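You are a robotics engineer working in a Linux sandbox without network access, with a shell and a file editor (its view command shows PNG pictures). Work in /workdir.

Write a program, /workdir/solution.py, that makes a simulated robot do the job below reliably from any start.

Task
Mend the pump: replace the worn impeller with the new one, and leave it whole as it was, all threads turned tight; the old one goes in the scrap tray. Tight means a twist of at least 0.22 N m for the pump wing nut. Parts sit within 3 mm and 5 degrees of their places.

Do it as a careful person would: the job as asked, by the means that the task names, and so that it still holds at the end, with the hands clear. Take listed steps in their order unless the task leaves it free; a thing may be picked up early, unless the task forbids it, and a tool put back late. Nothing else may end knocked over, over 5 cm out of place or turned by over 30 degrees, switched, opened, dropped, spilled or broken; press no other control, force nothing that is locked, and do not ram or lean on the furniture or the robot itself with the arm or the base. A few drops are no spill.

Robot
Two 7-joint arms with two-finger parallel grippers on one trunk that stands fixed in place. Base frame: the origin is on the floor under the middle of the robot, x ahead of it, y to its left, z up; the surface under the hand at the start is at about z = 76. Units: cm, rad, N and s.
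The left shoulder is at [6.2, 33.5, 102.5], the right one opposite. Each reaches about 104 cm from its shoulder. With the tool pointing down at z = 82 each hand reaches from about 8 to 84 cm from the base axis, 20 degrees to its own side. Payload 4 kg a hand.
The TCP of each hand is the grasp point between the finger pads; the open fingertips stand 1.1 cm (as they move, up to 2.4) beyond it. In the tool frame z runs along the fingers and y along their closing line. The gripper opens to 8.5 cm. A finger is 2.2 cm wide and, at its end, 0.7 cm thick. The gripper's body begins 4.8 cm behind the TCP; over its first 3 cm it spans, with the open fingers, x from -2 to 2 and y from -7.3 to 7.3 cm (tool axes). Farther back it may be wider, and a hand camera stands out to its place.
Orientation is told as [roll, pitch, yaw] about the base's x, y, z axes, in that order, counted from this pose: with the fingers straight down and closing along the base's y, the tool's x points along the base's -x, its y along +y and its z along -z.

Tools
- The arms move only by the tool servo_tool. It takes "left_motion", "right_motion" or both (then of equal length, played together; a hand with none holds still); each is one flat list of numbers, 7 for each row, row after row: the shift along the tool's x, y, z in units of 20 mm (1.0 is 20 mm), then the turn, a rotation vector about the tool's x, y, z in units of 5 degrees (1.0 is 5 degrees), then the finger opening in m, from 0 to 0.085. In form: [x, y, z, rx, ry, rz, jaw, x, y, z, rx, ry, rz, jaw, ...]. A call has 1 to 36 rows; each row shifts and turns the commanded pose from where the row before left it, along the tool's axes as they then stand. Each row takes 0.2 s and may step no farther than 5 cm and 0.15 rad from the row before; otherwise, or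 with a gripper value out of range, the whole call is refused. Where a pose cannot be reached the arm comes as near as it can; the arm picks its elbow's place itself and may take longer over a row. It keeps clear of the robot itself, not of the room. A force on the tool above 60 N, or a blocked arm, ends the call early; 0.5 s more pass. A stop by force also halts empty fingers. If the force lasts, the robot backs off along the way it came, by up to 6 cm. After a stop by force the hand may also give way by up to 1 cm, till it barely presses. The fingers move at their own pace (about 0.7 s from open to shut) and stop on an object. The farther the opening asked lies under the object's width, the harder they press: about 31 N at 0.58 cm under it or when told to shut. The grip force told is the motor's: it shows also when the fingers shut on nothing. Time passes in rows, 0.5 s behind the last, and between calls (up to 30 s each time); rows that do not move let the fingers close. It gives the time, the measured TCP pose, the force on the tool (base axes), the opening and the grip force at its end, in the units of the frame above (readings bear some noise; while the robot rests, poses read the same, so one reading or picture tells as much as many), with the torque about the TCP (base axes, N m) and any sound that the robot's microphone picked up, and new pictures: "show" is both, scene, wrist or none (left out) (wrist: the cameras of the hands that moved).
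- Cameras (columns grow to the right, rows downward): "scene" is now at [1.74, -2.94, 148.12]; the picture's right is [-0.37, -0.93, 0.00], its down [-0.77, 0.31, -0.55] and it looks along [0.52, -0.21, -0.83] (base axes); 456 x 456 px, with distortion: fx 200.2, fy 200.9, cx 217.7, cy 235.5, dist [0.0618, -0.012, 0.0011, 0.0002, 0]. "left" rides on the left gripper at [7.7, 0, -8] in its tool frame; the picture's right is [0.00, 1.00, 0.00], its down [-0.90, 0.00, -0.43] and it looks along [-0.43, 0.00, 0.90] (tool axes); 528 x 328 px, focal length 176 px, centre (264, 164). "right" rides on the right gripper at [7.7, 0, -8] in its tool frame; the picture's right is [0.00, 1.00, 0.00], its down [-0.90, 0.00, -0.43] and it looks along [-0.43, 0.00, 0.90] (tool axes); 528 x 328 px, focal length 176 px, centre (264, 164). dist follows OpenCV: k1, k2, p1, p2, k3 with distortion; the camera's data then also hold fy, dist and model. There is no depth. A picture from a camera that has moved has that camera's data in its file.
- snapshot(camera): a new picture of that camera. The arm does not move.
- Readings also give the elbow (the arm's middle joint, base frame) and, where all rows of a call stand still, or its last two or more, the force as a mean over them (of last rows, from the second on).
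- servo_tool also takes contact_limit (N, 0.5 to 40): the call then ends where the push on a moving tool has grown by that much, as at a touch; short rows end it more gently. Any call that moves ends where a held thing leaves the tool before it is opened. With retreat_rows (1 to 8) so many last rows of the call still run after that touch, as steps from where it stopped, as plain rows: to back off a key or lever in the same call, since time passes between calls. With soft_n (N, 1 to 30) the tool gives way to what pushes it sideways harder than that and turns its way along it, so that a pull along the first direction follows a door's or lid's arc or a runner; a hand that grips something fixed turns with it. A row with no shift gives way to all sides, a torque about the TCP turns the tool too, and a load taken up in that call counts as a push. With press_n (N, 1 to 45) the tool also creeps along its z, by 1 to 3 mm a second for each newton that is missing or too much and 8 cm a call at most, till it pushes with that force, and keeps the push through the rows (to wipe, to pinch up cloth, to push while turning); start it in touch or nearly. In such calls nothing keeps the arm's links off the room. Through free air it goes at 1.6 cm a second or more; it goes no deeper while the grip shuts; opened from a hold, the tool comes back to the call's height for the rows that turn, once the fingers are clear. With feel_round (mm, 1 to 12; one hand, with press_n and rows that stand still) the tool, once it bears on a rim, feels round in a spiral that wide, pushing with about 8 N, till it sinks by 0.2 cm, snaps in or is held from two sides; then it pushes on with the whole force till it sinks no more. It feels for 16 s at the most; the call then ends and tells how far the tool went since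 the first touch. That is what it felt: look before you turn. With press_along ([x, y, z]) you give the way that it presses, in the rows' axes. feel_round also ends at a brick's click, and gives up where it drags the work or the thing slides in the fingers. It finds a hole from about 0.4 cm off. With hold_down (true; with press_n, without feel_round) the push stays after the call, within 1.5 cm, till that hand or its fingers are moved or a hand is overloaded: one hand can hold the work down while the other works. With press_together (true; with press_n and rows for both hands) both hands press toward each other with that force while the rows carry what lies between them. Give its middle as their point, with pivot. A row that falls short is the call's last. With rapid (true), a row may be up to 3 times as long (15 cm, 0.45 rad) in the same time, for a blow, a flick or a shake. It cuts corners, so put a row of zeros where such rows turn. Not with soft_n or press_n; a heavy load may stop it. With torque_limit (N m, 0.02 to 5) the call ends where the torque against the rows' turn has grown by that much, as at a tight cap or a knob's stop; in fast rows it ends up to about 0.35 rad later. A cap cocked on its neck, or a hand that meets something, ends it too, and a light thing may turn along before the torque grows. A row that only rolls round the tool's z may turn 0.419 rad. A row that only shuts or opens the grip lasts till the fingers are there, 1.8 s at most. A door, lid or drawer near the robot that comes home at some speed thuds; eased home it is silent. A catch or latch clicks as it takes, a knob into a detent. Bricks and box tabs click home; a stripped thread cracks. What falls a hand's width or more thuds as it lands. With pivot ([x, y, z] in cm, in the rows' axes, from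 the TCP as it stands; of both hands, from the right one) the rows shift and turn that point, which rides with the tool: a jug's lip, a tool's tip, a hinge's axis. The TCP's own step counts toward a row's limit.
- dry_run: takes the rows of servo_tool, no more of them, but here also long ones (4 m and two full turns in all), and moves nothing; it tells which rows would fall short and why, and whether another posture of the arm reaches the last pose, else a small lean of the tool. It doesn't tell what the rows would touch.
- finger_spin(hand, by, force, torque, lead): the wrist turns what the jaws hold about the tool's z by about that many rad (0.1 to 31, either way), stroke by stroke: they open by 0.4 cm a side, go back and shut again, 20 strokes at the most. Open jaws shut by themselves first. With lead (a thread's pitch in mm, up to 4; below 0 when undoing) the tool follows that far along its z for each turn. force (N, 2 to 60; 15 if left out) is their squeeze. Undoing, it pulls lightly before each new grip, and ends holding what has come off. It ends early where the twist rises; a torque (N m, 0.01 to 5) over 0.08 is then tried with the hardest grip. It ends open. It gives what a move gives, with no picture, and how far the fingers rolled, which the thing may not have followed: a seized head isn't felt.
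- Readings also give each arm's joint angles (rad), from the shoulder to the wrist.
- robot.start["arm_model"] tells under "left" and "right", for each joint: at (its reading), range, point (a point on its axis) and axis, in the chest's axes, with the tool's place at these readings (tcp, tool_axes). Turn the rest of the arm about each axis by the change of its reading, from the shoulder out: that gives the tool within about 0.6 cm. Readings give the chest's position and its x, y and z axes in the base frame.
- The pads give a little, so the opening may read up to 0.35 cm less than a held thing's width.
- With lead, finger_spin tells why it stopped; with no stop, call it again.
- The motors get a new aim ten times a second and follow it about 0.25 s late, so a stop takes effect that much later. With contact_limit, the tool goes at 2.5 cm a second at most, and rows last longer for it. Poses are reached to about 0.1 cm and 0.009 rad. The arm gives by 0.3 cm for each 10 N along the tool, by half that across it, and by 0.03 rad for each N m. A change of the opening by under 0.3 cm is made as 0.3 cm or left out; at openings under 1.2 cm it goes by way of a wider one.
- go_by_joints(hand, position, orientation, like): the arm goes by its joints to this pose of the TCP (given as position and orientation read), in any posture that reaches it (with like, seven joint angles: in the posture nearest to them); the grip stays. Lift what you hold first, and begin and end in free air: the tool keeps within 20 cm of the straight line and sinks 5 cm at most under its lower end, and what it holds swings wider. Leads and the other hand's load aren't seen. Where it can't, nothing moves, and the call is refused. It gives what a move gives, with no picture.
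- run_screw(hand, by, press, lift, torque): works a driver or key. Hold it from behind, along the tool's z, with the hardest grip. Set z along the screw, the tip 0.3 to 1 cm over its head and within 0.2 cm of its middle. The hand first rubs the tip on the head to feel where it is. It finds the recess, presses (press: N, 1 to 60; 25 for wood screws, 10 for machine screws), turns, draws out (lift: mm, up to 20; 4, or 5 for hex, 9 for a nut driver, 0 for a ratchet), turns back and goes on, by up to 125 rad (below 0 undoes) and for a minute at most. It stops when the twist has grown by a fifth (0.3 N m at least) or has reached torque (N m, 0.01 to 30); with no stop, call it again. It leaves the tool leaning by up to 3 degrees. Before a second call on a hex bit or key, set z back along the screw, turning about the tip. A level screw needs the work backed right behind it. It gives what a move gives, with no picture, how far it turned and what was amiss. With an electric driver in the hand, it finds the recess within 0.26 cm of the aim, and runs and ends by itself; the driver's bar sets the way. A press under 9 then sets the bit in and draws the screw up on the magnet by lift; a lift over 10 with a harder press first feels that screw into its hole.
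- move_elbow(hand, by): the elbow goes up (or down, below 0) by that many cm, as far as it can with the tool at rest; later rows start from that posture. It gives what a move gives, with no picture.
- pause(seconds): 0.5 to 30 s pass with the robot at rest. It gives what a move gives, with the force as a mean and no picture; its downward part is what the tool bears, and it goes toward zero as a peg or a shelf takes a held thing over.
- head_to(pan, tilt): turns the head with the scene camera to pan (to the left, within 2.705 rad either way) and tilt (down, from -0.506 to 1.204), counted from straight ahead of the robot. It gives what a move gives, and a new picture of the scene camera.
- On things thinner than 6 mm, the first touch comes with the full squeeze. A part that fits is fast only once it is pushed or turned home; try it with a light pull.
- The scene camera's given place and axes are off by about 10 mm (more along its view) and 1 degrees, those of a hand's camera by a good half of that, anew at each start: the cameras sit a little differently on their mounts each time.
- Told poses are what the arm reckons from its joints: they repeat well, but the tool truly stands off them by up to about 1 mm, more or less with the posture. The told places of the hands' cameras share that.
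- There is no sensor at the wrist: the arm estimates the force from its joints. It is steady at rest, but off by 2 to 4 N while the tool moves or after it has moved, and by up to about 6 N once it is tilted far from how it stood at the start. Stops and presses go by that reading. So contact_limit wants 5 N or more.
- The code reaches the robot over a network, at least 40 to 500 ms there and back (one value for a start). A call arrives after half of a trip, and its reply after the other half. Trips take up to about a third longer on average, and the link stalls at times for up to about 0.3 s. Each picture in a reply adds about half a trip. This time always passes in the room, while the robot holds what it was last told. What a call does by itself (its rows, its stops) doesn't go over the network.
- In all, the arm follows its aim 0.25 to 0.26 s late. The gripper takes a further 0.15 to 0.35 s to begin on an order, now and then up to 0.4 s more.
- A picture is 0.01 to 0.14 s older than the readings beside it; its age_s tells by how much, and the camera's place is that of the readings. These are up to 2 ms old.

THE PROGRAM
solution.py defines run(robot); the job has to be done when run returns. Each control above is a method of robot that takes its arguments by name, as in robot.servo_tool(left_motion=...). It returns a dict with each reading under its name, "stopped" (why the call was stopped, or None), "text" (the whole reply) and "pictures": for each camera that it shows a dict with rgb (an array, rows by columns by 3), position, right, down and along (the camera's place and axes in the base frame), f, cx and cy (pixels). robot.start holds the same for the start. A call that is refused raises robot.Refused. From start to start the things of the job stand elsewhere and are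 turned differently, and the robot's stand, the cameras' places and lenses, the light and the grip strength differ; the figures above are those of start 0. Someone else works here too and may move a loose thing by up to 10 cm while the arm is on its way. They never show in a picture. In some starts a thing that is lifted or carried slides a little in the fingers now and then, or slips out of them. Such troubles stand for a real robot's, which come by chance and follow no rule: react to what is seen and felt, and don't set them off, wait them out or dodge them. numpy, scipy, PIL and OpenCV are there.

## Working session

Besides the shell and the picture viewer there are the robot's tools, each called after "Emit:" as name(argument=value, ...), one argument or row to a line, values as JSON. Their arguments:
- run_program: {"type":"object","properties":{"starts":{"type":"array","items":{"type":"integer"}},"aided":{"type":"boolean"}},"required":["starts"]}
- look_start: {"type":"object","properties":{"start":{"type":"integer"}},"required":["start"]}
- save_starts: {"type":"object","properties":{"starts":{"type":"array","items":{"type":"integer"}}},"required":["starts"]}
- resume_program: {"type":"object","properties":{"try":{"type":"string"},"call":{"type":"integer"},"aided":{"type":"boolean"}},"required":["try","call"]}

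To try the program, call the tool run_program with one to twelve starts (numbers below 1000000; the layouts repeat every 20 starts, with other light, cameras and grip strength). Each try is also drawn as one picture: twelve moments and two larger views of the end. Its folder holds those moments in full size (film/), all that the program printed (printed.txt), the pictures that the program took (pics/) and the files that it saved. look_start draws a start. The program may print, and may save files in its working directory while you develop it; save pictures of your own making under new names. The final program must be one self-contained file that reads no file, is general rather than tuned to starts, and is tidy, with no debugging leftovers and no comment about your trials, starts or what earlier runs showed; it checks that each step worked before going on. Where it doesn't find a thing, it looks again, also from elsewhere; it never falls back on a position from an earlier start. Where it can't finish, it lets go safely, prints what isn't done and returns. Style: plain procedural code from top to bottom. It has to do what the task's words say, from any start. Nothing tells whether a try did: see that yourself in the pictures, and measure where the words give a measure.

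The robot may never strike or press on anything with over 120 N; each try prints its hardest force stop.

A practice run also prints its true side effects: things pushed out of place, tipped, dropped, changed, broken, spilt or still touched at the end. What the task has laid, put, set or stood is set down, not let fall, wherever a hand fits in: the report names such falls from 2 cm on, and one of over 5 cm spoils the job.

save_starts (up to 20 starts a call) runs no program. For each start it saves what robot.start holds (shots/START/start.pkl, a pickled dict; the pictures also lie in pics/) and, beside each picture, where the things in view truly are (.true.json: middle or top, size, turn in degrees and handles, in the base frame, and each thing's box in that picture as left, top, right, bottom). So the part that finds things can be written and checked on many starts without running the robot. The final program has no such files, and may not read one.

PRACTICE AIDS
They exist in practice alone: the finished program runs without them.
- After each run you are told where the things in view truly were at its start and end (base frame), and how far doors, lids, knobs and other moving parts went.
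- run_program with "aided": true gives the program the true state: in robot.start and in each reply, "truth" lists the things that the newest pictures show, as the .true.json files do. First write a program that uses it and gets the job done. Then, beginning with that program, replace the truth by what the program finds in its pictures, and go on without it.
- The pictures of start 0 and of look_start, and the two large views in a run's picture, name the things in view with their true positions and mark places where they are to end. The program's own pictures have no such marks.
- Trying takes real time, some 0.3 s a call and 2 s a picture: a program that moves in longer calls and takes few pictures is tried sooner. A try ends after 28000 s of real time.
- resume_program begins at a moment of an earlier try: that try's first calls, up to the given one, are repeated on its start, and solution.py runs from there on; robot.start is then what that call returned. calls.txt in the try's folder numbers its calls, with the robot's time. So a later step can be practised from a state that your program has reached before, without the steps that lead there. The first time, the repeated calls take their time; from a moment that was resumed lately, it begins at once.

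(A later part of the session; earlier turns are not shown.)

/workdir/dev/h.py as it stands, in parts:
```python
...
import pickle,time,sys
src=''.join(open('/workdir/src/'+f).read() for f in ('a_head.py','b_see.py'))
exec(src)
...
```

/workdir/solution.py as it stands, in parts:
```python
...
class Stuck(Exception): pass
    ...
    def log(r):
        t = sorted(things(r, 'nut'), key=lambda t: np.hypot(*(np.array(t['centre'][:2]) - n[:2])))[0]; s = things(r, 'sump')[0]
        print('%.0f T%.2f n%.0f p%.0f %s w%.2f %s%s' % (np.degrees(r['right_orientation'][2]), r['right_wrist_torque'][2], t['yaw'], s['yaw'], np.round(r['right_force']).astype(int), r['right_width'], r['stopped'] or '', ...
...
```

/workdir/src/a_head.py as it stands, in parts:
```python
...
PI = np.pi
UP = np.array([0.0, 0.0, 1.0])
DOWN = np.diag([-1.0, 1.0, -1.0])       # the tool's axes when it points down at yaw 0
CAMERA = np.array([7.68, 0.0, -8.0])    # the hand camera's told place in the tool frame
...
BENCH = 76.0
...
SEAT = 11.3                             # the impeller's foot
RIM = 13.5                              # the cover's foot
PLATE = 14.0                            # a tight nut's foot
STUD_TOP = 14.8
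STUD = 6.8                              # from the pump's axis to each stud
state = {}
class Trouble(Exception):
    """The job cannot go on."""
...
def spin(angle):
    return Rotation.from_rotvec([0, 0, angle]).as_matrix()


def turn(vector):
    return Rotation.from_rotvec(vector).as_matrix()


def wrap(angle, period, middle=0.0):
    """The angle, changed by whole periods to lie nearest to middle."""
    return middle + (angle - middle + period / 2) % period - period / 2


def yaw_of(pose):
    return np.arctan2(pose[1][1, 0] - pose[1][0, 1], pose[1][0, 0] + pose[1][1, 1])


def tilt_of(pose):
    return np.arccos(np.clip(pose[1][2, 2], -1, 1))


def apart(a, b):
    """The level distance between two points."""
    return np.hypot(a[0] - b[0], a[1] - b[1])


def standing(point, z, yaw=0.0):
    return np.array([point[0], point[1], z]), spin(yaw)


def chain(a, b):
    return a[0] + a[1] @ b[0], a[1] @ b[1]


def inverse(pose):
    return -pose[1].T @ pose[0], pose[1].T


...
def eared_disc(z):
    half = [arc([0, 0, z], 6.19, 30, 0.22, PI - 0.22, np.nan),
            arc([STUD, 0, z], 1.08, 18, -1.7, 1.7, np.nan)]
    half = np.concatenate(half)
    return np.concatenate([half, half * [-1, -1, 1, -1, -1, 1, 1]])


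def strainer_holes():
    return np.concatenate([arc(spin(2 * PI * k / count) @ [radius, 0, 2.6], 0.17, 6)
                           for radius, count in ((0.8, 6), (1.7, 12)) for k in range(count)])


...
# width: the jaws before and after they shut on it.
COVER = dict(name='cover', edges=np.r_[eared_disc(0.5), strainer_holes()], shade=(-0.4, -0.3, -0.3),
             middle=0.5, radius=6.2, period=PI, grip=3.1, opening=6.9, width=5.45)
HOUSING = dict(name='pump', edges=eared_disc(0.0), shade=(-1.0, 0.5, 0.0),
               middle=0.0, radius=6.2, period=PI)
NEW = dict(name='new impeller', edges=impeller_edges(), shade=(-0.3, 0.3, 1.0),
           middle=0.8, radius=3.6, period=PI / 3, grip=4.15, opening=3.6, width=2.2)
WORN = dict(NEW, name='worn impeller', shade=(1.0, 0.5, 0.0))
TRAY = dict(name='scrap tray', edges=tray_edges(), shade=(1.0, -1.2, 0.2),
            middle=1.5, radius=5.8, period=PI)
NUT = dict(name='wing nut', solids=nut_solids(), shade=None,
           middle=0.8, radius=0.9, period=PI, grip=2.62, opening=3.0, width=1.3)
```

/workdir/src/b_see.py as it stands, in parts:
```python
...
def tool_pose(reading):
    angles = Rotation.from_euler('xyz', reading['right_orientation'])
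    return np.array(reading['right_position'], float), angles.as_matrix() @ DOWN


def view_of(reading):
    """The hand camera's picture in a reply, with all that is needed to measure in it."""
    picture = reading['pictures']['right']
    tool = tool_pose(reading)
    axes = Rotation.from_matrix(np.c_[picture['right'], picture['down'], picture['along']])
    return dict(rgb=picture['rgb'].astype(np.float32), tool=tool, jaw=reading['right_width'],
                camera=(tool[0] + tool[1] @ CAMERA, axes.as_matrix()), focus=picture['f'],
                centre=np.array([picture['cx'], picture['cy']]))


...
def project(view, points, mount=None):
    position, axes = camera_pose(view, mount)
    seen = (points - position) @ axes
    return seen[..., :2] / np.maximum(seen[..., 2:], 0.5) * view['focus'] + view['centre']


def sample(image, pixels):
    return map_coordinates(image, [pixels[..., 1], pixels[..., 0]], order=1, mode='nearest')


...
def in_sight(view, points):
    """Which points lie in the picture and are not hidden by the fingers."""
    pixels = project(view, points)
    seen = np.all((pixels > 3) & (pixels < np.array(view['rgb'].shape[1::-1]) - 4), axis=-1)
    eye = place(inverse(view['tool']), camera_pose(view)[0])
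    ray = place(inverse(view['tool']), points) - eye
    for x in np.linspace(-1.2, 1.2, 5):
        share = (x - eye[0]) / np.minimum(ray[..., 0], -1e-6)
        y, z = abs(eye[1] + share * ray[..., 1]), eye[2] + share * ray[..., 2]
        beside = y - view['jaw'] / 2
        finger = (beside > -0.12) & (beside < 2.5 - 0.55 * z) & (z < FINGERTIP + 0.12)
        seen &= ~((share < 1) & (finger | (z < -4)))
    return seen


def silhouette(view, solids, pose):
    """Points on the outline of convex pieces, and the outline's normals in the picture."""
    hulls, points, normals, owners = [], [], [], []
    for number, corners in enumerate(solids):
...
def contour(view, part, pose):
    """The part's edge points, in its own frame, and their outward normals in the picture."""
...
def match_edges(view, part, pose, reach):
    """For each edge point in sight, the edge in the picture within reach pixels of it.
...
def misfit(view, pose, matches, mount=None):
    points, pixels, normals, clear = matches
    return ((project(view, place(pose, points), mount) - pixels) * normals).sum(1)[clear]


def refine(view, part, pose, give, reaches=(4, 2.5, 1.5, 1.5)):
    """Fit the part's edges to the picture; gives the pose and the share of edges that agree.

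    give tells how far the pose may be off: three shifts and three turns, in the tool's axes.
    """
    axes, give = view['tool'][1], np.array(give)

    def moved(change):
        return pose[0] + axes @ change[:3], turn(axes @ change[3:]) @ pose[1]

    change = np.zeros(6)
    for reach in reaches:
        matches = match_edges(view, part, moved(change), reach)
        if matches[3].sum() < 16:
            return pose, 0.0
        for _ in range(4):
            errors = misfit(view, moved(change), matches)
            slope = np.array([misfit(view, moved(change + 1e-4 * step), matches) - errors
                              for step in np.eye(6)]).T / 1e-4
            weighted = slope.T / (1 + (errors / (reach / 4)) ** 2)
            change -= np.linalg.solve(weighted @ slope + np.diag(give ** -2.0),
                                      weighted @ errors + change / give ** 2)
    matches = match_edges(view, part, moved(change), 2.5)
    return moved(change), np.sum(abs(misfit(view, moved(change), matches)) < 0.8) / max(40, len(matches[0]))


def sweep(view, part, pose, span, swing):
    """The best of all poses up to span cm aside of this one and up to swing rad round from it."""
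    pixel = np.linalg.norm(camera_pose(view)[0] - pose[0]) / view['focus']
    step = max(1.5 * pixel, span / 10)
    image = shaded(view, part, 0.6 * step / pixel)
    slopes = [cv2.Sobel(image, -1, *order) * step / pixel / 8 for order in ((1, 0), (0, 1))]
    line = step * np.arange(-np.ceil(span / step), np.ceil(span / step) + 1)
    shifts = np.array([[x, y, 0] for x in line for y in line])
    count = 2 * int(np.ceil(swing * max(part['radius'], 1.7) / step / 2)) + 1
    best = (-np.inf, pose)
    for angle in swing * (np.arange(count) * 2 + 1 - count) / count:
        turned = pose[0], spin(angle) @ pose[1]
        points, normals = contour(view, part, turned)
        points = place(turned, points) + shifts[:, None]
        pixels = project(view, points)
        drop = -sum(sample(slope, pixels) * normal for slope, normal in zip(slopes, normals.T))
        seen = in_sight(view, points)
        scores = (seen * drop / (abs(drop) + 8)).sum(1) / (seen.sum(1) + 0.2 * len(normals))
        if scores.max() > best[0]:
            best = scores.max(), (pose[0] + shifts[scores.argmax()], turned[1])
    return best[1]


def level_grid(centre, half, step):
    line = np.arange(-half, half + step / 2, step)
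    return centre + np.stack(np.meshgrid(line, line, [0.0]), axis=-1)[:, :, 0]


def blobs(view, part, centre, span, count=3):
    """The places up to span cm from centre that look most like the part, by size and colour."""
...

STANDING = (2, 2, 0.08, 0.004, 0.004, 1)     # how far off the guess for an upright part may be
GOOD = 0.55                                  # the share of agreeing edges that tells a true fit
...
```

View /workdir/dev/a.png

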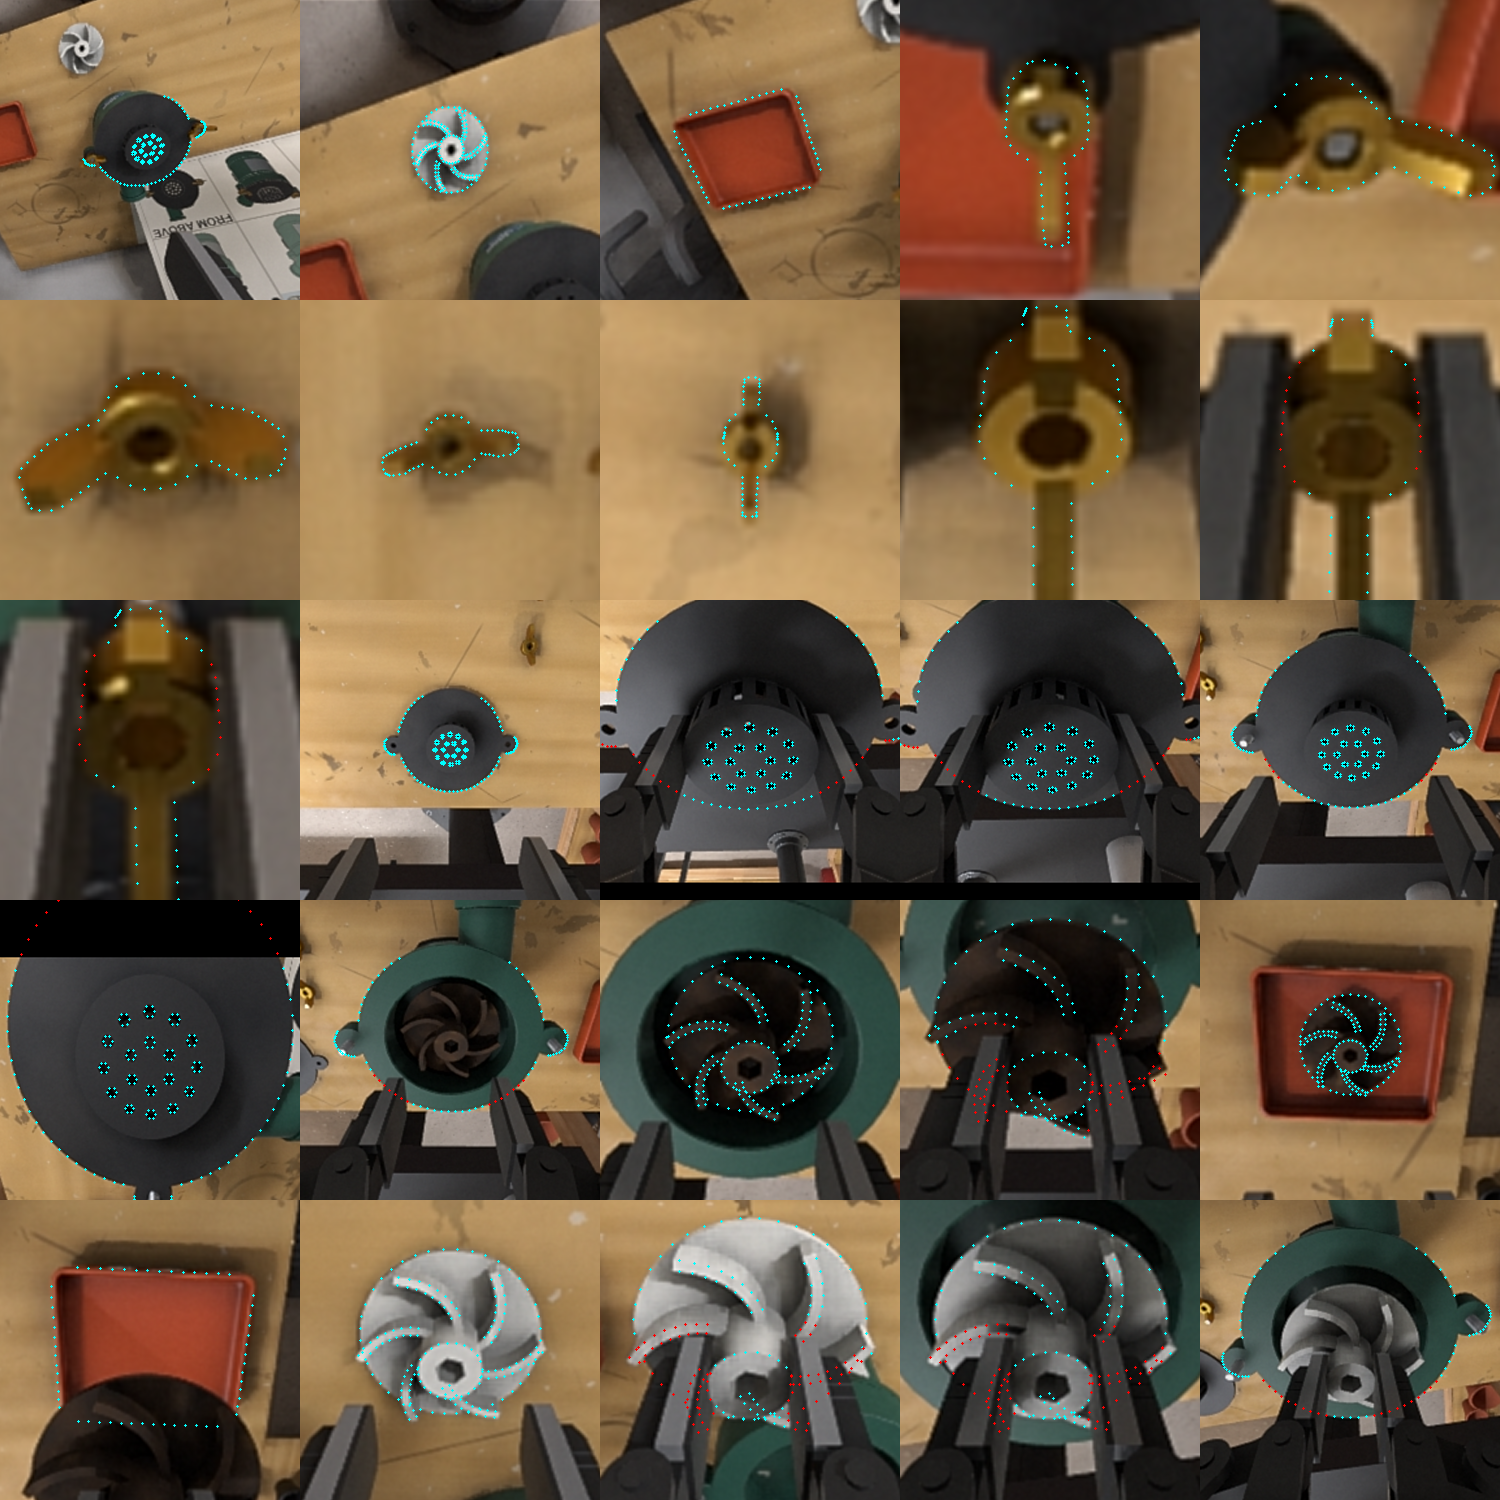

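```bash
cd /workdir/src; python3 - <<'E'
s=open('a_head.py').read()
s=s.replace("""COVER = dict(name='cover', edges=np.r_[eared_disc(0.5), strainer_holes()], shade=(-0.4, -0.3, -0.3),
             middle=0.5, radius=6.2, period=PI, grip=3.1, opening=6.9, width=5.45)""",
"""COVER = dict(name='cover', edges=np.r_[eared_disc(0.5), strainer_holes()], outline=eared_disc(0.5),
             shade=(-0.4, -0.3, -0.3), middle=0.5, radius=6.2, period=PI,
             grip=3.1, opening=6.9, width=5.45)""")
open('a_head.py','w').write(s)
s=open('b_see.py').read()
s=s.replace("""centre=np.array([picture['cx'], picture['cy']]))""","""centre=np.array([picture['cx'], picture['cy']]), held=state.get('held'))""")
s=s.replace("""        seen &= ~((share < 1) & (finger | (z < -4)))
""","""        seen &= ~((share < 1) & (finger | (z < -4)))
    if view['held']:
        depth = view['held']['grip']
        passing = eye + ray * ((depth - eye[2]) / np.maximum(ray[..., 2:], 1e-6))
        behind = np.hypot(passing[..., 0], passing[..., 1]) < view['held']['radius'] + 0.4
        seen &= ~(behind & (eye[2] + ray[..., 2] > depth + 1.5))
""")
s=s.replace("are not hidden by the fingers.","are not hidden by the fingers or by what they hold.")
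s=s.replace("""def refine(view, part, pose, give, reaches=(4, 2.5, 1.5, 1.5)):""","""def rough(part):
    \"\"\"The part without its fine details, which mislead a fit that is still far off.\"\"\"
    return dict(part, edges=part['outline']) if 'outline' in part else part


def refine(view, part, pose, give):""")
s=s.replace("""    for reach in reaches:
        matches = match_edges(view, part, moved(change), reach)""","""    for reach in (5, 3, 2, 1.5, 1.5):
        matches = match_edges(view, rough(part) if reach > 2 else part, moved(change), reach)""")
s=s.replace("points, normals = contour(view, part, turned)","points, normals = contour(view, rough(part), turned)")
s=s[:s.index('STANDING = ')]+'''# How far off a guess may be: for an upright part, before the camera is calibrated, in the hand.
STANDING = (2, 2, 0.08, 0.004, 0.004, 1)
UNSURE = (2, 2, 2, 0.02, 0.02, 1)
HELD = (0.5, 0.1, 0.3, 0.02, 0.06, 0.3)
GOOD = 0.5                                   # the share of agreeing edges that tells a true fit


def fit(view, part, guess, span, swing, give=STANDING):
    return refine(view, part, sweep(view, part, guess, span, swing), give)


def spot(view, part, guess, span):
    """The pose of the upright part up to span cm from the guessed one, or None."""
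    give = STANDING if state['calibrated'] else UNSURE
    best, quality = fit(view, part, guess, 0.8, 0.15, give)
    for point in blobs(view, part, guess[0], span):
        if quality < 0.75:
            pose, share = fit(view, part, (point, guess[1]), 0.4 + 0.2 * part['radius'],
                              part['period'] / 2, give)
            if share > quality + 0.05:
                best, quality = pose, share
    note('spot', view, part, best, quality)
    return best if quality > GOOD else None


'''
open('b_see.py','w').write(s)
E
cat > c_move.py <<'E'
# ---------------------------------------------------------------- moving
# The wrist serves hand yaws from about -5.4 to 0.2. Nuts are turned between LOW and HIGH.

MID_YAW = -2.6
HIGH = -1.2
LOW = HIGH - PI
CARRY = 21.0                                 # the TCP's height over the bench that clears the pump


def tool():
    return tool_pose(state['reading'])


def hand_yaw(pose):
    return wrap(yaw_of((pose[0], pose[1] @ DOWN)), 2 * PI, MID_YAW)


def hand_at(point, z, yaw, lean=(0, 0, 0)):
    return np.array([point[0], point[1], z]), turn(lean) @ spin(yaw) @ DOWN


def raised(pose, by):
    return pose[0] + by * UP, pose[1]


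def row(shift=(0, 0, 0), rotation=(0, 0, 0), jaw=None):
    jaw = state['jaw'] if jaw is None else jaw
    return [*(np.array(shift) / 2), *(np.array(rotation) / np.radians(5)), jaw / 100]


def rows_between(start, end, step=4.0, jaw=None):
    """Rows for a straight move, with the yaw kept within the wrist's range."""
    yaws = np.array([hand_yaw(start), hand_yaw(end)])
    leans = np.array([Rotation.from_matrix(pose[1] @ DOWN @ spin(-yaw)).as_rotvec()
                      for pose, yaw in zip((start, end), yaws)])
    turning = np.hypot(yaws[1] - yaws[0], np.linalg.norm(leans[1] - leans[0]))
    count = int(np.ceil(max(np.linalg.norm(end[0] - start[0]) / step, turning / 0.135, 1)))
    rows, last = [], start
    for share in np.arange(1, count + 1) / count:
        mix = np.array([1 - share, share])
        point = mix @ np.array([start[0], end[0]])
        pose = hand_at(point, point[2], mix @ yaws, mix @ leans)
        shift, rotation = chain(inverse(last), pose)
        rows.append(row(shift, Rotation.from_matrix(rotation).as_rotvec(), jaw))
        last = pose
    return rows


def roll_rows(angle, sink=0.0, jaw=None, step=0.4):
    """Rows that change the hand's yaw by angle, turning about the tool's axis."""
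    count = int(np.ceil(abs(angle) / step)) or 1
    return [row((0, 0, sink / count), (0, 0, -angle / count), jaw)] * count


def play(rows, look=False, **options):
    """Run rows on the right arm; tells whether a contact or torque limit ended them."""
    for first in range(0, len(rows), 36):
        part = rows[first:first + 36]
        show = 'wrist' if look and first + 36 >= len(rows) else 'none'
        reading = state['robot'].servo_tool(
            right_motion=[float(value) for values in part for value in values], show=show, **options)
        state.update(reading=reading, jaw=part[-1][6] * 100)
        stopped = reading['stopped'] or ''
        if 'left the tool' in stopped:
            raise Slipped
        if 'asked' in stopped:
            return True
        if stopped or 'out of reach' in reading['text']:
            raise Trouble('the arm could not follow: ' + (stopped or 'out of reach'))
    return False


def go(*poses, step=4.0, jaw=None, **options):
    """Move through the poses, starting from where the tool is measured to be."""
    rows = []
    for start, end in zip((tool(),) + poses, poses):
        rows += rows_between(start, end, step, jaw)
    return play(rows, **options)


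def travel(pose, jaw=None):
    """Rise clear of the pump, cross over, and stop at the pose or above it at that height."""
    here = tool()
    height = state['bench'] + CARRY
    go(raised(here, max(0, height - here[0][2])), raised(pose, max(0, height - pose[0][2])), jaw=jaw)


def settle(pose):
    """Go to the pose and correct what is left, in free air."""
    for _ in range(4):
        go(pose)
        shift, rotation = chain(inverse(pose), tool())
        if np.hypot(*shift[:2]) < 0.035 and Rotation.from_matrix(rotation).magnitude() < 0.007:
            break


def sink(pose, jaw=None):
    """Go down to the pose, wary of what may be in the way; tells whether it got there."""
    for limit in (8, 12):
        if not go(pose, step=0.5, jaw=jaw, contact_limit=limit):
            return True
    return tool()[0][2] < pose[0][2] + 0.25


def bear_down(pose):
    """Lower the held part until it bears; gives the height left over the pose where it should."""
    for limit in (5, 7):
        before = tool()[0][2]
        go(raised(pose, -0.45), step=0.2, contact_limit=limit)
        gap = tool()[0][2] - pose[0][2]
        if gap < 0.3 or before - tool()[0][2] < 0.15:
            break
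    return gap


def set_jaw(opening):
    play([row(jaw=opening)] * 2)
    return state['reading']['right_width']


def look():
    play([row()], look=True)
    return view_of(state['reading'])


def ease_arm(point, z):
    """Take the posture with the elbow up that leaves the wrist its widest range of yaw."""
    try:
        state['reading'] = state['robot'].go_by_joints(
            hand='right', position=[float(point[0]), float(point[1]), float(z)],
            orientation=[0.0, 0.0, -PI / 2], like=[-0.1, 0.4, -0.4, 1.2, 0.15, 1.55, 1.2])
    except state['robot'].Refused:
        travel(hand_at(point, z, -PI / 2))


def park_left_hand():
    reading = state['reading']
    axes = Rotation.from_euler('xyz', reading['left_orientation']).as_matrix() @ DOWN
    shift = axes.T @ (np.array([38, 40, 112]) - reading['left_position'])
    count = int(np.ceil(np.linalg.norm(shift) / 4)) or 1
    state['reading'] = state['robot'].servo_tool(
        left_motion=[float(value) for value in row(shift / count, jaw=8.5)] * count)


E
cat > d_job.py <<'E'
# ---------------------------------------------------------------- finding things

FAR = 61.0                                   # beyond this x the upright hand gets near the wall's fittings


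def look_down(point, height, yaw):
    """A view of the point from above; with a part in the hand, from beside it."""
    if state['held']:
        point = point - spin(yaw) @ DOWN @ [CAMERA[0] + 1, 0, 0]
    travel(hand_at([min(point[0], FAR), point[1]], state['bench'] + height, yaw))
    return look()


def find(part, guess, yaw, height=CARRY + 1):
    """The part's pose: it is looked for round the guess, then all over the bench."""
    lookouts = [(guess[0], height, yaw, 13), (guess[0], height + 10, -PI / 2, 18)]
    for side in (-PI / 2, -3 * PI / 2):
        for y in sorted((-45, -25, -5, 15), key=lambda y: abs(y - guess[0][1])):
            lookouts.append((np.array([51, y, guess[0][2]]), height + 6, side, 24))
    for point, height, yaw, span in lookouts:
        pose = spot(look_down(point, height, yaw), part, (point, guess[1]), span)
        if pose:
            return pose[0], spin(wrap(yaw_of(pose), part['period'], yaw_of(guess)))
    raise Trouble(f"the {part['name']} is nowhere to be seen")


def on_pump(height, along=0.0):
    """The pose at that height over the bench, so far along the line of the studs."""
    return chain(state['pump'], (np.array([along, 0, height]), np.eye(3)))


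def pump_yaw(offset=PI / 2, middle=-PI):
    return wrap(yaw_of(state['pump']) + offset, PI, middle)


def find_pump(top, yaw, height=CARRY + 1):
    """Measure anew where the pump stands, by its top: the cover or the open housing."""
    for _ in range(3):
        guess = on_pump(RIM)
        pose = find(top, guess, yaw, height)
        state['pump'] = standing(pose[0], state['bench'], yaw_of(pose))
        if apart(pose[0], guess[0]) < 1.5:
            break


def fit_mount(sightings, cover):
    """The camera's true seat on the hand and the cover's pose that best explain all views."""
    def errors(values):
        pose = standing(values[6:], values[8], values[9])
        return np.concatenate([misfit(view, pose, matches, values[:6]) for view, matches in sightings]
                              + [values[:6] / [0.5, 0.5, 1.2, 0.015, 0.015, 0.015],
                                 [(values[8] - BENCH - RIM) / 0.02]])

    result = least_squares(errors, np.r_[state['mount'], cover[0], yaw_of(cover)], loss='soft_l1', f_scale=0.3)
    values = result.x
    return values[:6], standing(values[6:], values[8], values[9]), np.median(abs(result.fun))


def calibrate():
    """Find the pump, and learn from several views of its cover how the camera truly sits."""
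    cover = standing([50, -22], BENCH + RIM)
    for _ in range(4):
        state['mount'] = np.zeros(6)
        cover = find(COVER, cover, -PI / 2, 32)
        cover = find(COVER, standing(cover[0], BENCH + RIM, yaw_of(cover)), -PI / 2, 26)
        sightings = []
        for x, y, z, yaw, lean in ((0, 0, 26, -PI / 2, 0), (-3, 3, 21, -0.3, 0), (3, 3, 21, -PI / 2, 0),
                                   (-4, -3, 21, -PI, 0), (0, -2, 22, -PI, 0.3), (0, 2, 22, -PI, -0.3),
                                   (-3, -3, 21, -3 * PI / 2, 0)):
            travel(hand_at(cover[0] + [x, y, 0], BENCH + z, yaw, (lean, 0, 0)))
            view = look()
            pose, quality = fit(view, COVER, cover, 1.2, 0.1, UNSURE)
            note('cal', view, COVER, pose, quality)
            if quality > GOOD:
                sightings.append((view, match_edges(view, COVER, pose, 1.5)))
                state['mount'], cover, error = fit_mount(sightings, cover)
        if len(sightings) >= 5 and error < 0.35:
            state.update(calibrated=True, pump=standing(cover[0], state['bench'], yaw_of(cover)))
            say('mount', state['mount'], error, len(sightings))
            return
    raise Trouble('the pump could not be measured')


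def survey():
    """Map where the bench round the pump is bare."""
    view = look_down(state['pump'][0] + [3, 0, 0], 33, -0.1)
    grid = level_grid(state['pump'][0], 45, 0.5)
    red, green, blue = (sample(view['rgb'][..., k], project(view, grid)) + 1 for k in range(3))
    wood = (red > 1.05 * green) & (red < 1.65 * green) & (green > 1.2 * blue) & in_sight(view, grid)
    wood = cv2.medianBlur(wood.astype(np.uint8), 5)
    state['bare'] = grid, 0.5 * cv2.distanceTransform(wood, cv2.DIST_L2, 5)
    return view


def free_place(room):
    """A bare place near the pump with so much room round it; it then counts as taken."""
    grid, clearance = state['bare']
    offset = (grid - state['pump'][0])[..., :2]
    distance = np.linalg.norm(offset, axis=-1)
    cost = (distance + abs(offset[..., 0] + 2) + 20 * np.maximum(0, room - clearance)
            + 20 * np.maximum(0, 11 + room - distance) + 20 * np.maximum(0, grid[..., 0] - FAR + 4))
    point = grid.reshape(-1, 3)[cost.argmin()]
    state['bare'] = grid, np.minimum(clearance, np.linalg.norm(grid - point, axis=-1) - room + 3)
    return point


def clear_yaw(point, yaws):
    """Of these hand yaws the one that keeps the camera clear of the pump and the wall."""
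    def cost(yaw):
        camera = point + spin(yaw) @ DOWN @ CAMERA
        return (10 * max(0, 16 - apart(camera, state['pump'][0])) + 5 * max(0, camera[0] - FAR - 3)
                + abs(yaw - MID_YAW))
    return min(yaws, key=cost)


# ---------------------------------------------------------------- handling parts
# A hold is the pose of the held part in the tool's frame.

def check_grip(part):
    if not part['width'] - 0.3 < state['reading']['right_width'] < part['width'] + 0.6:
        raise Slipped


def see_hold(part, hold):
    """Measure anew how the part sits in the fingers."""
    view = look()
    check_grip(part)
    pose, quality = fit(view, part, chain(view['tool'], hold), 1.0, 0.25, HELD)
    note('held', view, part, pose, quality)
    return chain(inverse(view['tool']), pose) if quality > 0.35 and part is not WORN else hold


def let_go(part):
    """Open the fingers and rise straight off the part."""
    state['held'] = None
    set_jaw(part['opening'])
    go(raised(tool(), 4))


def grasp(part, pose, yaw):
    """Take the upright part, with a last look from close by; gives the hold."""
    def grip():
        return hand_at(pose[0], pose[0][2] + part['grip'], yaw)

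    travel(grip(), part['opening'])
    for height, span in ((4, 3), (0, 0.5)):
        if not sink(raised(grip(), height)):
            raise Slipped
        if part is not WORN:
            seen = spot(look(), part, pose, span)
            if not seen or apart(seen[0], pose[0]) > span:
                raise Slipped
            if height:
                yaw += wrap(yaw_of(seen) - yaw_of(pose), part['period'])
                pose = standing(seen[0], pose[0][2], yaw_of(seen))
                settle(raised(grip(), height))
    set_jaw(0)
    check_grip(part)
    hold = chain(inverse(tool()), pose)
    state['held'] = part
    go(raised(grip(), 4), step=1)
    return see_hold(part, hold)


def fetch(part):
    """Pick the part up from wherever it now lies on the bench; gives the hold."""
    places = state['places'][part['name']]
    pose = find(part, places[0], clear_yaw(places[0][0], (-PI / 2, -PI, -3 * PI / 2)))
    pose = standing(pose[0], state['bench'], yaw_of(pose))
    places.sort(key=lambda known: apart(known[0], pose[0]))
    places[0] = pose
    across = yaw_of(pose) + (PI / 2 if part is COVER else 0)
    yaws = [yaw for yaw in across + part['period'] * np.arange(-12, 7) if -5.0 < yaw < 0]
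    return grasp(part, pose, clear_yaw(pose[0], yaws))


def hand_for(part, hold, target, yaw):
    """The hand's pose, near this yaw, that puts the held part at the target."""
    hand = chain(target, inverse(hold))
    more = wrap(hand_yaw(hand), part['period'], yaw) - hand_yaw(hand)
    return chain((target[0], spin(more) @ target[1]), inverse(hold))


def park(part, hold):
    """Stand the held part on a bare place of the bench."""
    for _ in range(3):
        point = free_place(part['radius'] + 5)
        yaw = clear_yaw(point, (-PI, -PI / 2, -3 * PI / 2))
        target = standing(point, state['bench'], yaw_of(chain(hand_at(point, 0, yaw), hold)))
        travel(hand_for(part, hold, target, yaw))
        if sink(raised(hand_for(part, hold, target, yaw), 2.5)):
            hold = see_hold(part, hold)
            if bear_down(hand_for(part, hold, target, yaw)) < 0.8:
                state['places'][part['name']].append(target)
                let_go(part)
                return
    raise Trouble(f"there is no room for the {part['name']}")


def seat(part, hold, height, hover):
    """Lower the held part onto the pump until it sits at that height, and let go of it."""
    nudges = [(0, 0, 0), (0, 0, 0), (1, 0, 0), (-1, 0, 0), (0, 1, 0), (0, -1, 0), (0, 0, 1), (0, 0, -1)]
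    for attempt, (x, y, angle) in enumerate(nudges * 2):
        if attempt % 2 == 0:
            find_pump(HOUSING, pump_yaw(), CARRY + 3)
        size = 0.1 * (1 + attempt // len(nudges))
        target = chain(on_pump(height), standing([x * size, y * size], 0, angle * size * part['slack']))
        if attempt % 2 == 0:
            travel(hand_for(part, hold, target, pump_yaw()))
        go(raised(hand_for(part, hold, target, pump_yaw()), hover), step=2)
        hold = see_hold(part, hold)
        hand = hand_for(part, hold, target, pump_yaw())
        settle(raised(hand, hover))
        gap = bear_down(hand)
        say('seat', part['name'], attempt, round(gap, 2))
        if gap < 0.6:
            let_go(part)
            return
        go(raised(tool(), hover - gap), step=1)
    raise Trouble(f"the {part['name']} does not go into its place")


def until_done(step, *arguments):
    """Repeat a step that gives False or loses its part."""
    for _ in range(6):
        try:
            if step(*arguments):
                return
        except Slipped:
            say('SLIPPED', step.__name__, state['reading']['right_position'], state['reading']['right_width'])
            state['held'] = None
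            set_jaw(max(state['jaw'], 4.4))
    raise Trouble(step.__name__.replace('_', ' ') + ' failed again and again')


# ---------------------------------------------------------------- the nuts

CLEAR = 4.4                                  # the opening that passes round a nut's wings
TWIST = 0.42                                 # N m read at the wrist: safely above the 0.22 asked for


def nut_on(side):
    """Look at the stud on that side; gives the yaw of the nut on it, or None."""
    find_pump(COVER, pump_yaw())
    view = view_of(state['reading'])
    pose, quality = fit(view, NUT, on_pump(PLATE + 0.2, side * STUD), 0.2, PI / 2, (0.1, 0.1, 0.4, 0.004, 0.004, 1))
    note('nut on', view, NUT, pose, quality)
    return yaw_of(pose) if quality > 0.35 else None


def comes_free():
    """Pull lightly on the nut in the fingers: a nut on its thread does not follow."""
    start = tool()
    for pull, least in ((0.25, 0.1), (0.3, 0.36)):
        play([row((0, 0, -pull)), row(), row()])
        say(' pull', round(tool()[0][2] - start[0][2], 2), state['reading']['right_force'][2], quiet=True)
        if tool()[0][2] - start[0][2] < least:
            return False
    return True


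def take_off_nut(side):
    wings = nut_on(side)
    if wings is None:
        return True
    stud = on_pump(PLATE, side * STUD)[0]
    yaw = wrap(wings, PI, MID_YAW - 0.9)
    travel(hand_at(stud, stud[2], yaw), CLEAR)
    if not sink(hand_at(stud, stud[2] + 2.7, yaw)):
        return False
    for stroke in range(24):
        grip = hand_at(stud, stud[2] + 2.7 + min(0.4, 0.04 * stroke), yaw)
        play(rows_between(tool(), grip) + [row(jaw=0)] * 2 + roll_rows(HIGH - yaw, -0.05, jaw=0))
        check_grip(NUT)
        if stroke >= 8 and comes_free():
            say('free after', stroke + 1)
            state['held'] = NUT
            go(raised(tool(), 3), step=1)
            park(NUT, see_hold(NUT, (np.array([0, 0, 2.5]), DOWN)))
            return True
        play([row(jaw=CLEAR)] * 2 + roll_rows(-PI, jaw=CLEAR))
        yaw = LOW
    raise Trouble('a wing nut does not come off')


def start_nut(side, hold):
    """Set the held nut on the stud and turn it until its thread has caught."""
    nudges = [(0, 0), (0, 0), (1, 0), (-1, 0), (0, 1), (0, -1), (2, 0), (-2, 0), (0, 2), (0, -2)]
    for attempt, nudge in enumerate(nudges):
        if attempt % 2 == 0:
            find_pump(COVER, pump_yaw(), CARRY + 1)
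        point = on_pump(0, side * STUD)[0] + 0.12 * np.r_[nudge, 0]
        target = standing(point, state['bench'] + STUD_TOP - 0.2, yaw_of(chain(hand_at(point, 0, -0.5), hold)))
        travel(hand_for(NUT, hold, target, -0.5))
        go(raised(hand_for(NUT, hold, target, -0.5), 1.2), step=2)
        hold = see_hold(NUT, hold)
        target = standing(point, target[0][2], yaw_of(chain(hand_at(point, 0, -0.5), hold)))
        hand = hand_for(NUT, hold, target, -0.5)
        settle(raised(hand, 1.2))
        gap = bear_down(hand)
        see_hold(NUT, hold)
        say('start', attempt, round(gap, 2), hold[0])
        if abs(gap) < 0.5:
            count = int(np.ceil((hand_yaw(tool()) - LOW) / 0.14))
            rotation = tool()[1].T @ UP * (LOW - hand_yaw(tool())) / count
            play([row(rotation=rotation)] * count, press_n=4, pivot=[float(v) for v in hold[0]])
            check_grip(NUT)
            play([row((0, 0, -0.12))])
            if not comes_free():
                state['held'] = None
                return
        go(raised(tool(), 1.5), step=1)
    raise Trouble('a wing nut does not catch its thread')


def twist():
    play([row()] * 3)
    return state['reading']['right_wrist_torque'][2]


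def tighten(side):
    """Run the nut down, half a turn a stroke, until the wrist feels it tight."""
    stud = on_pump(PLATE, side * STUD)[0]
    for stroke in range(24):
        play([row(jaw=CLEAR)] * 2 + roll_rows(HIGH - hand_yaw(tool()), jaw=CLEAR))
        play(rows_between(tool(), hand_at(stud, stud[2] + 2.75, HIGH)) + [row(jaw=0)] * 2)
        check_grip(NUT)
        idle = state['reading']['right_wrist_torque'][2]
        limited = play(roll_rows(-PI, 0.05, step=0.2), torque_limit=0.4)
        say(' stroke', stroke, limited, idle, state['reading']['right_wrist_torque'][2], state['reading']['right_width'], round(hand_yaw(tool()), 2), quiet=not limited)
        if limited:
            for _ in range(8):
                felt = twist() - idle
                say('  felt', round(felt, 2), state['reading']['right_width'])
                if felt >= TWIST:
                    set_jaw(CLEAR)
                    say('  open', twist())
                    go(raised(tool(), 4))
                    return
                play(roll_rows(-0.1))
            play(roll_rows(LOW - hand_yaw(tool())), torque_limit=0.4)
    raise Trouble('a wing nut does not get tight')


def put_on_nut(side):
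    start_nut(side, fetch(NUT))
    state['places'][NUT['name']].pop(0)
    tighten(side)
    return nut_on(side) is not None


# ---------------------------------------------------------------- the job

def take_off_cover():
    find_pump(COVER, pump_yaw())
    park(COVER, grasp(COVER, on_pump(RIM), pump_yaw()))
    return True


def scrap_worn_impeller():
    find_pump(HOUSING, pump_yaw())
    hold = grasp(WORN, on_pump(SEAT), pump_yaw())
    for _ in range(4):
        tray = find(TRAY, state['places'][TRAY['name']][0], -PI / 2)
        state['places'][TRAY['name']][0] = tray
        point = tray[0] - 0.8 * tray[1][0, 0] * tray[1][:, 0]
        yaw = clear_yaw(point, (-0.05, -PI / 2, -PI, -3 * PI / 2))
        lean = np.clip((point[0] - FAR) / 30, 0, 0.35)
        hand = hand_at(point, 0, yaw, (0, -lean, 0))
        floor = state['bench'] + 0.4 + WORN['radius'] * np.sin(lean)
        hand = np.r_[point[:2], floor] - hand[1] @ hold[0], hand[1]
        travel(hand_at([min(hand[0][0], FAR), hand[0][1]], 0, yaw, (0, -lean, 0)))
        travel(hand)
        if sink(raised(hand, 4)):
            view = look()
            check_grip(WORN)
            seen, quality = fit(view, TRAY, tray, 1.0, 0.1)
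            note('tray', view, TRAY, seen, quality)
            if quality > 0.4 and apart(seen[0], tray[0]) < 0.7 and bear_down(hand) < 1.0:
                let_go(WORN)
                look()
                travel(hand_at([min(hand[0][0], FAR), hand[0][1]], 0, yaw, (0, -lean, 0)))
                return True
    raise Trouble('the worn impeller could not be set down in the tray')


def put_in_new_impeller():
    seat(NEW, fetch(NEW), SEAT, 2.8)
    find_pump(HOUSING, pump_yaw())
    view = view_of(state['reading'])
    pose, quality = fit(view, NEW, on_pump(SEAT), 0.3, PI / 6, (1, 1, 1, 0.01, 0.01, 1))
    note('seated', view, NEW, pose, quality)
    return True


def put_on_cover():
    seat(COVER, fetch(COVER), RIM, 1.9)
    return True


def rest():
    travel(tool())
    ease_arm(state['pump'][0] - [5, 5, 0], state['bench'] + 28)


def run(robot):
    state.update(robot=robot, reading=robot.start, jaw=8.5, held=None, bench=BENCH, calibrated=False,
                 places={part['name']: [] for part in (NUT, COVER, NEW, TRAY)})
    try:
        park_left_hand()
        ease_arm([46, -26], 112)
        calibrate()
        view = survey()
        for part in (TRAY, NEW):
            guess = standing(state['pump'][0], state['bench'])
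            state['places'][part['name']].append(spot(view, part, guess, 35) or find(part, guess, -PI / 2))
        for side in (1, -1):
            until_done(take_off_nut, side)
            rest()
        until_done(take_off_cover)
        until_done(scrap_worn_impeller)
        rest()
        until_done(put_in_new_impeller)
        until_done(put_on_cover)
        for side in (1, -1):
            rest()
            until_done(put_on_nut, side)
        rest()
        print('The pump is mended.')
    except Trouble as trouble:
        print('Not done:', trouble)
E
sed -i "s/grip=3.1, opening=6.9, width=5.45)/grip=3.1, opening=6.9, width=5.45, slack=0.15)/; s/grip=4.15, opening=3.6, width=2.2)/grip=4.15, opening=3.6, width=2.2, slack=0.8)/" a_head.py
cat > z_dev.py <<'E'


# ---- development only
import pickle, traceback
np.set_printoptions(precision=2, suppress=True, linewidth=200)
LOG, SHOTS, NOTES = [], [], []
def say(*a, quiet=False):
    line = '%d %s' % (state['reading']['t'], ' '.join(str(x) for x in a)); LOG.append(line)
def note(tag, view, part, pose, quality):
    NOTES.append(dict(tag=tag, shot=len(SHOTS) - 1, part=part['name'], pose=pose, quality=quality, mount=state['mount'].copy()))
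    say('  ', tag, '#%d' % (len(SHOTS) - 1), part['name'], pose[0], round(np.degrees(yaw_of(pose)), 1), round(np.degrees(tilt_of(pose)), 1), 'q%.2f' % quality)
_look, _run = look, run
def look():
    v = _look(); r = state['reading']
    SHOTS.append(dict(tag='', cam='right', pic=r['pictures']['right'], held=state['held'] and state['held']['name'], mount=state['mount'].copy(), r={k: x for k, x in r.items() if k not in ('pictures', 'text')}))
    return v
class Spy:
    def __init__(s, robot): s.robot = robot; s.n = 0
    def __getattr__(s, k):
        f = getattr(s.robot, k)
        if k in ('start', 'Refused'): return f
        def g(**kw):
            r = f(**kw); s.n += 1
            heard = [l for l in r['text'].split('\n') if 'heard' in l]
            if 'right_position' in r:
                LOG.append('      c%d t%d %s %s F%s T%s w%s q%s %s %s' % (s.n, r['t'], r['right_position'], r['right_orientation'], np.round(r['right_force']).astype(int), r['right_wrist_torque'][2], r['right_width'], np.round(r['right_joint angles'], 1)[[0, 2, 6]], (r['stopped'] or '')[:75], heard or ''))
            return r
        return g
def run(robot):
    try: _run(Spy(robot))
    except Exception: LOG.append(traceback.format_exc()); print(traceback.format_exc()[-600:])
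    open('log.txt', 'w').write('\n'.join(LOG)); pickle.dump(SHOTS, open('shots.pkl', 'wb')); pickle.dump(NOTES, open('notes.pkl', 'wb'))
E
cd ..; cat > dev/build.sh <<'E'
cd /workdir; cat src/a_head.py src/b_see.py src/c_move.py src/d_job.py src/z_dev.py > solution.py; python3 -m pyflakes solution.py 2>/dev/null || python3 -m py_compile solution.py
E
bash dev/build.sh
```

```text
(no output)
```

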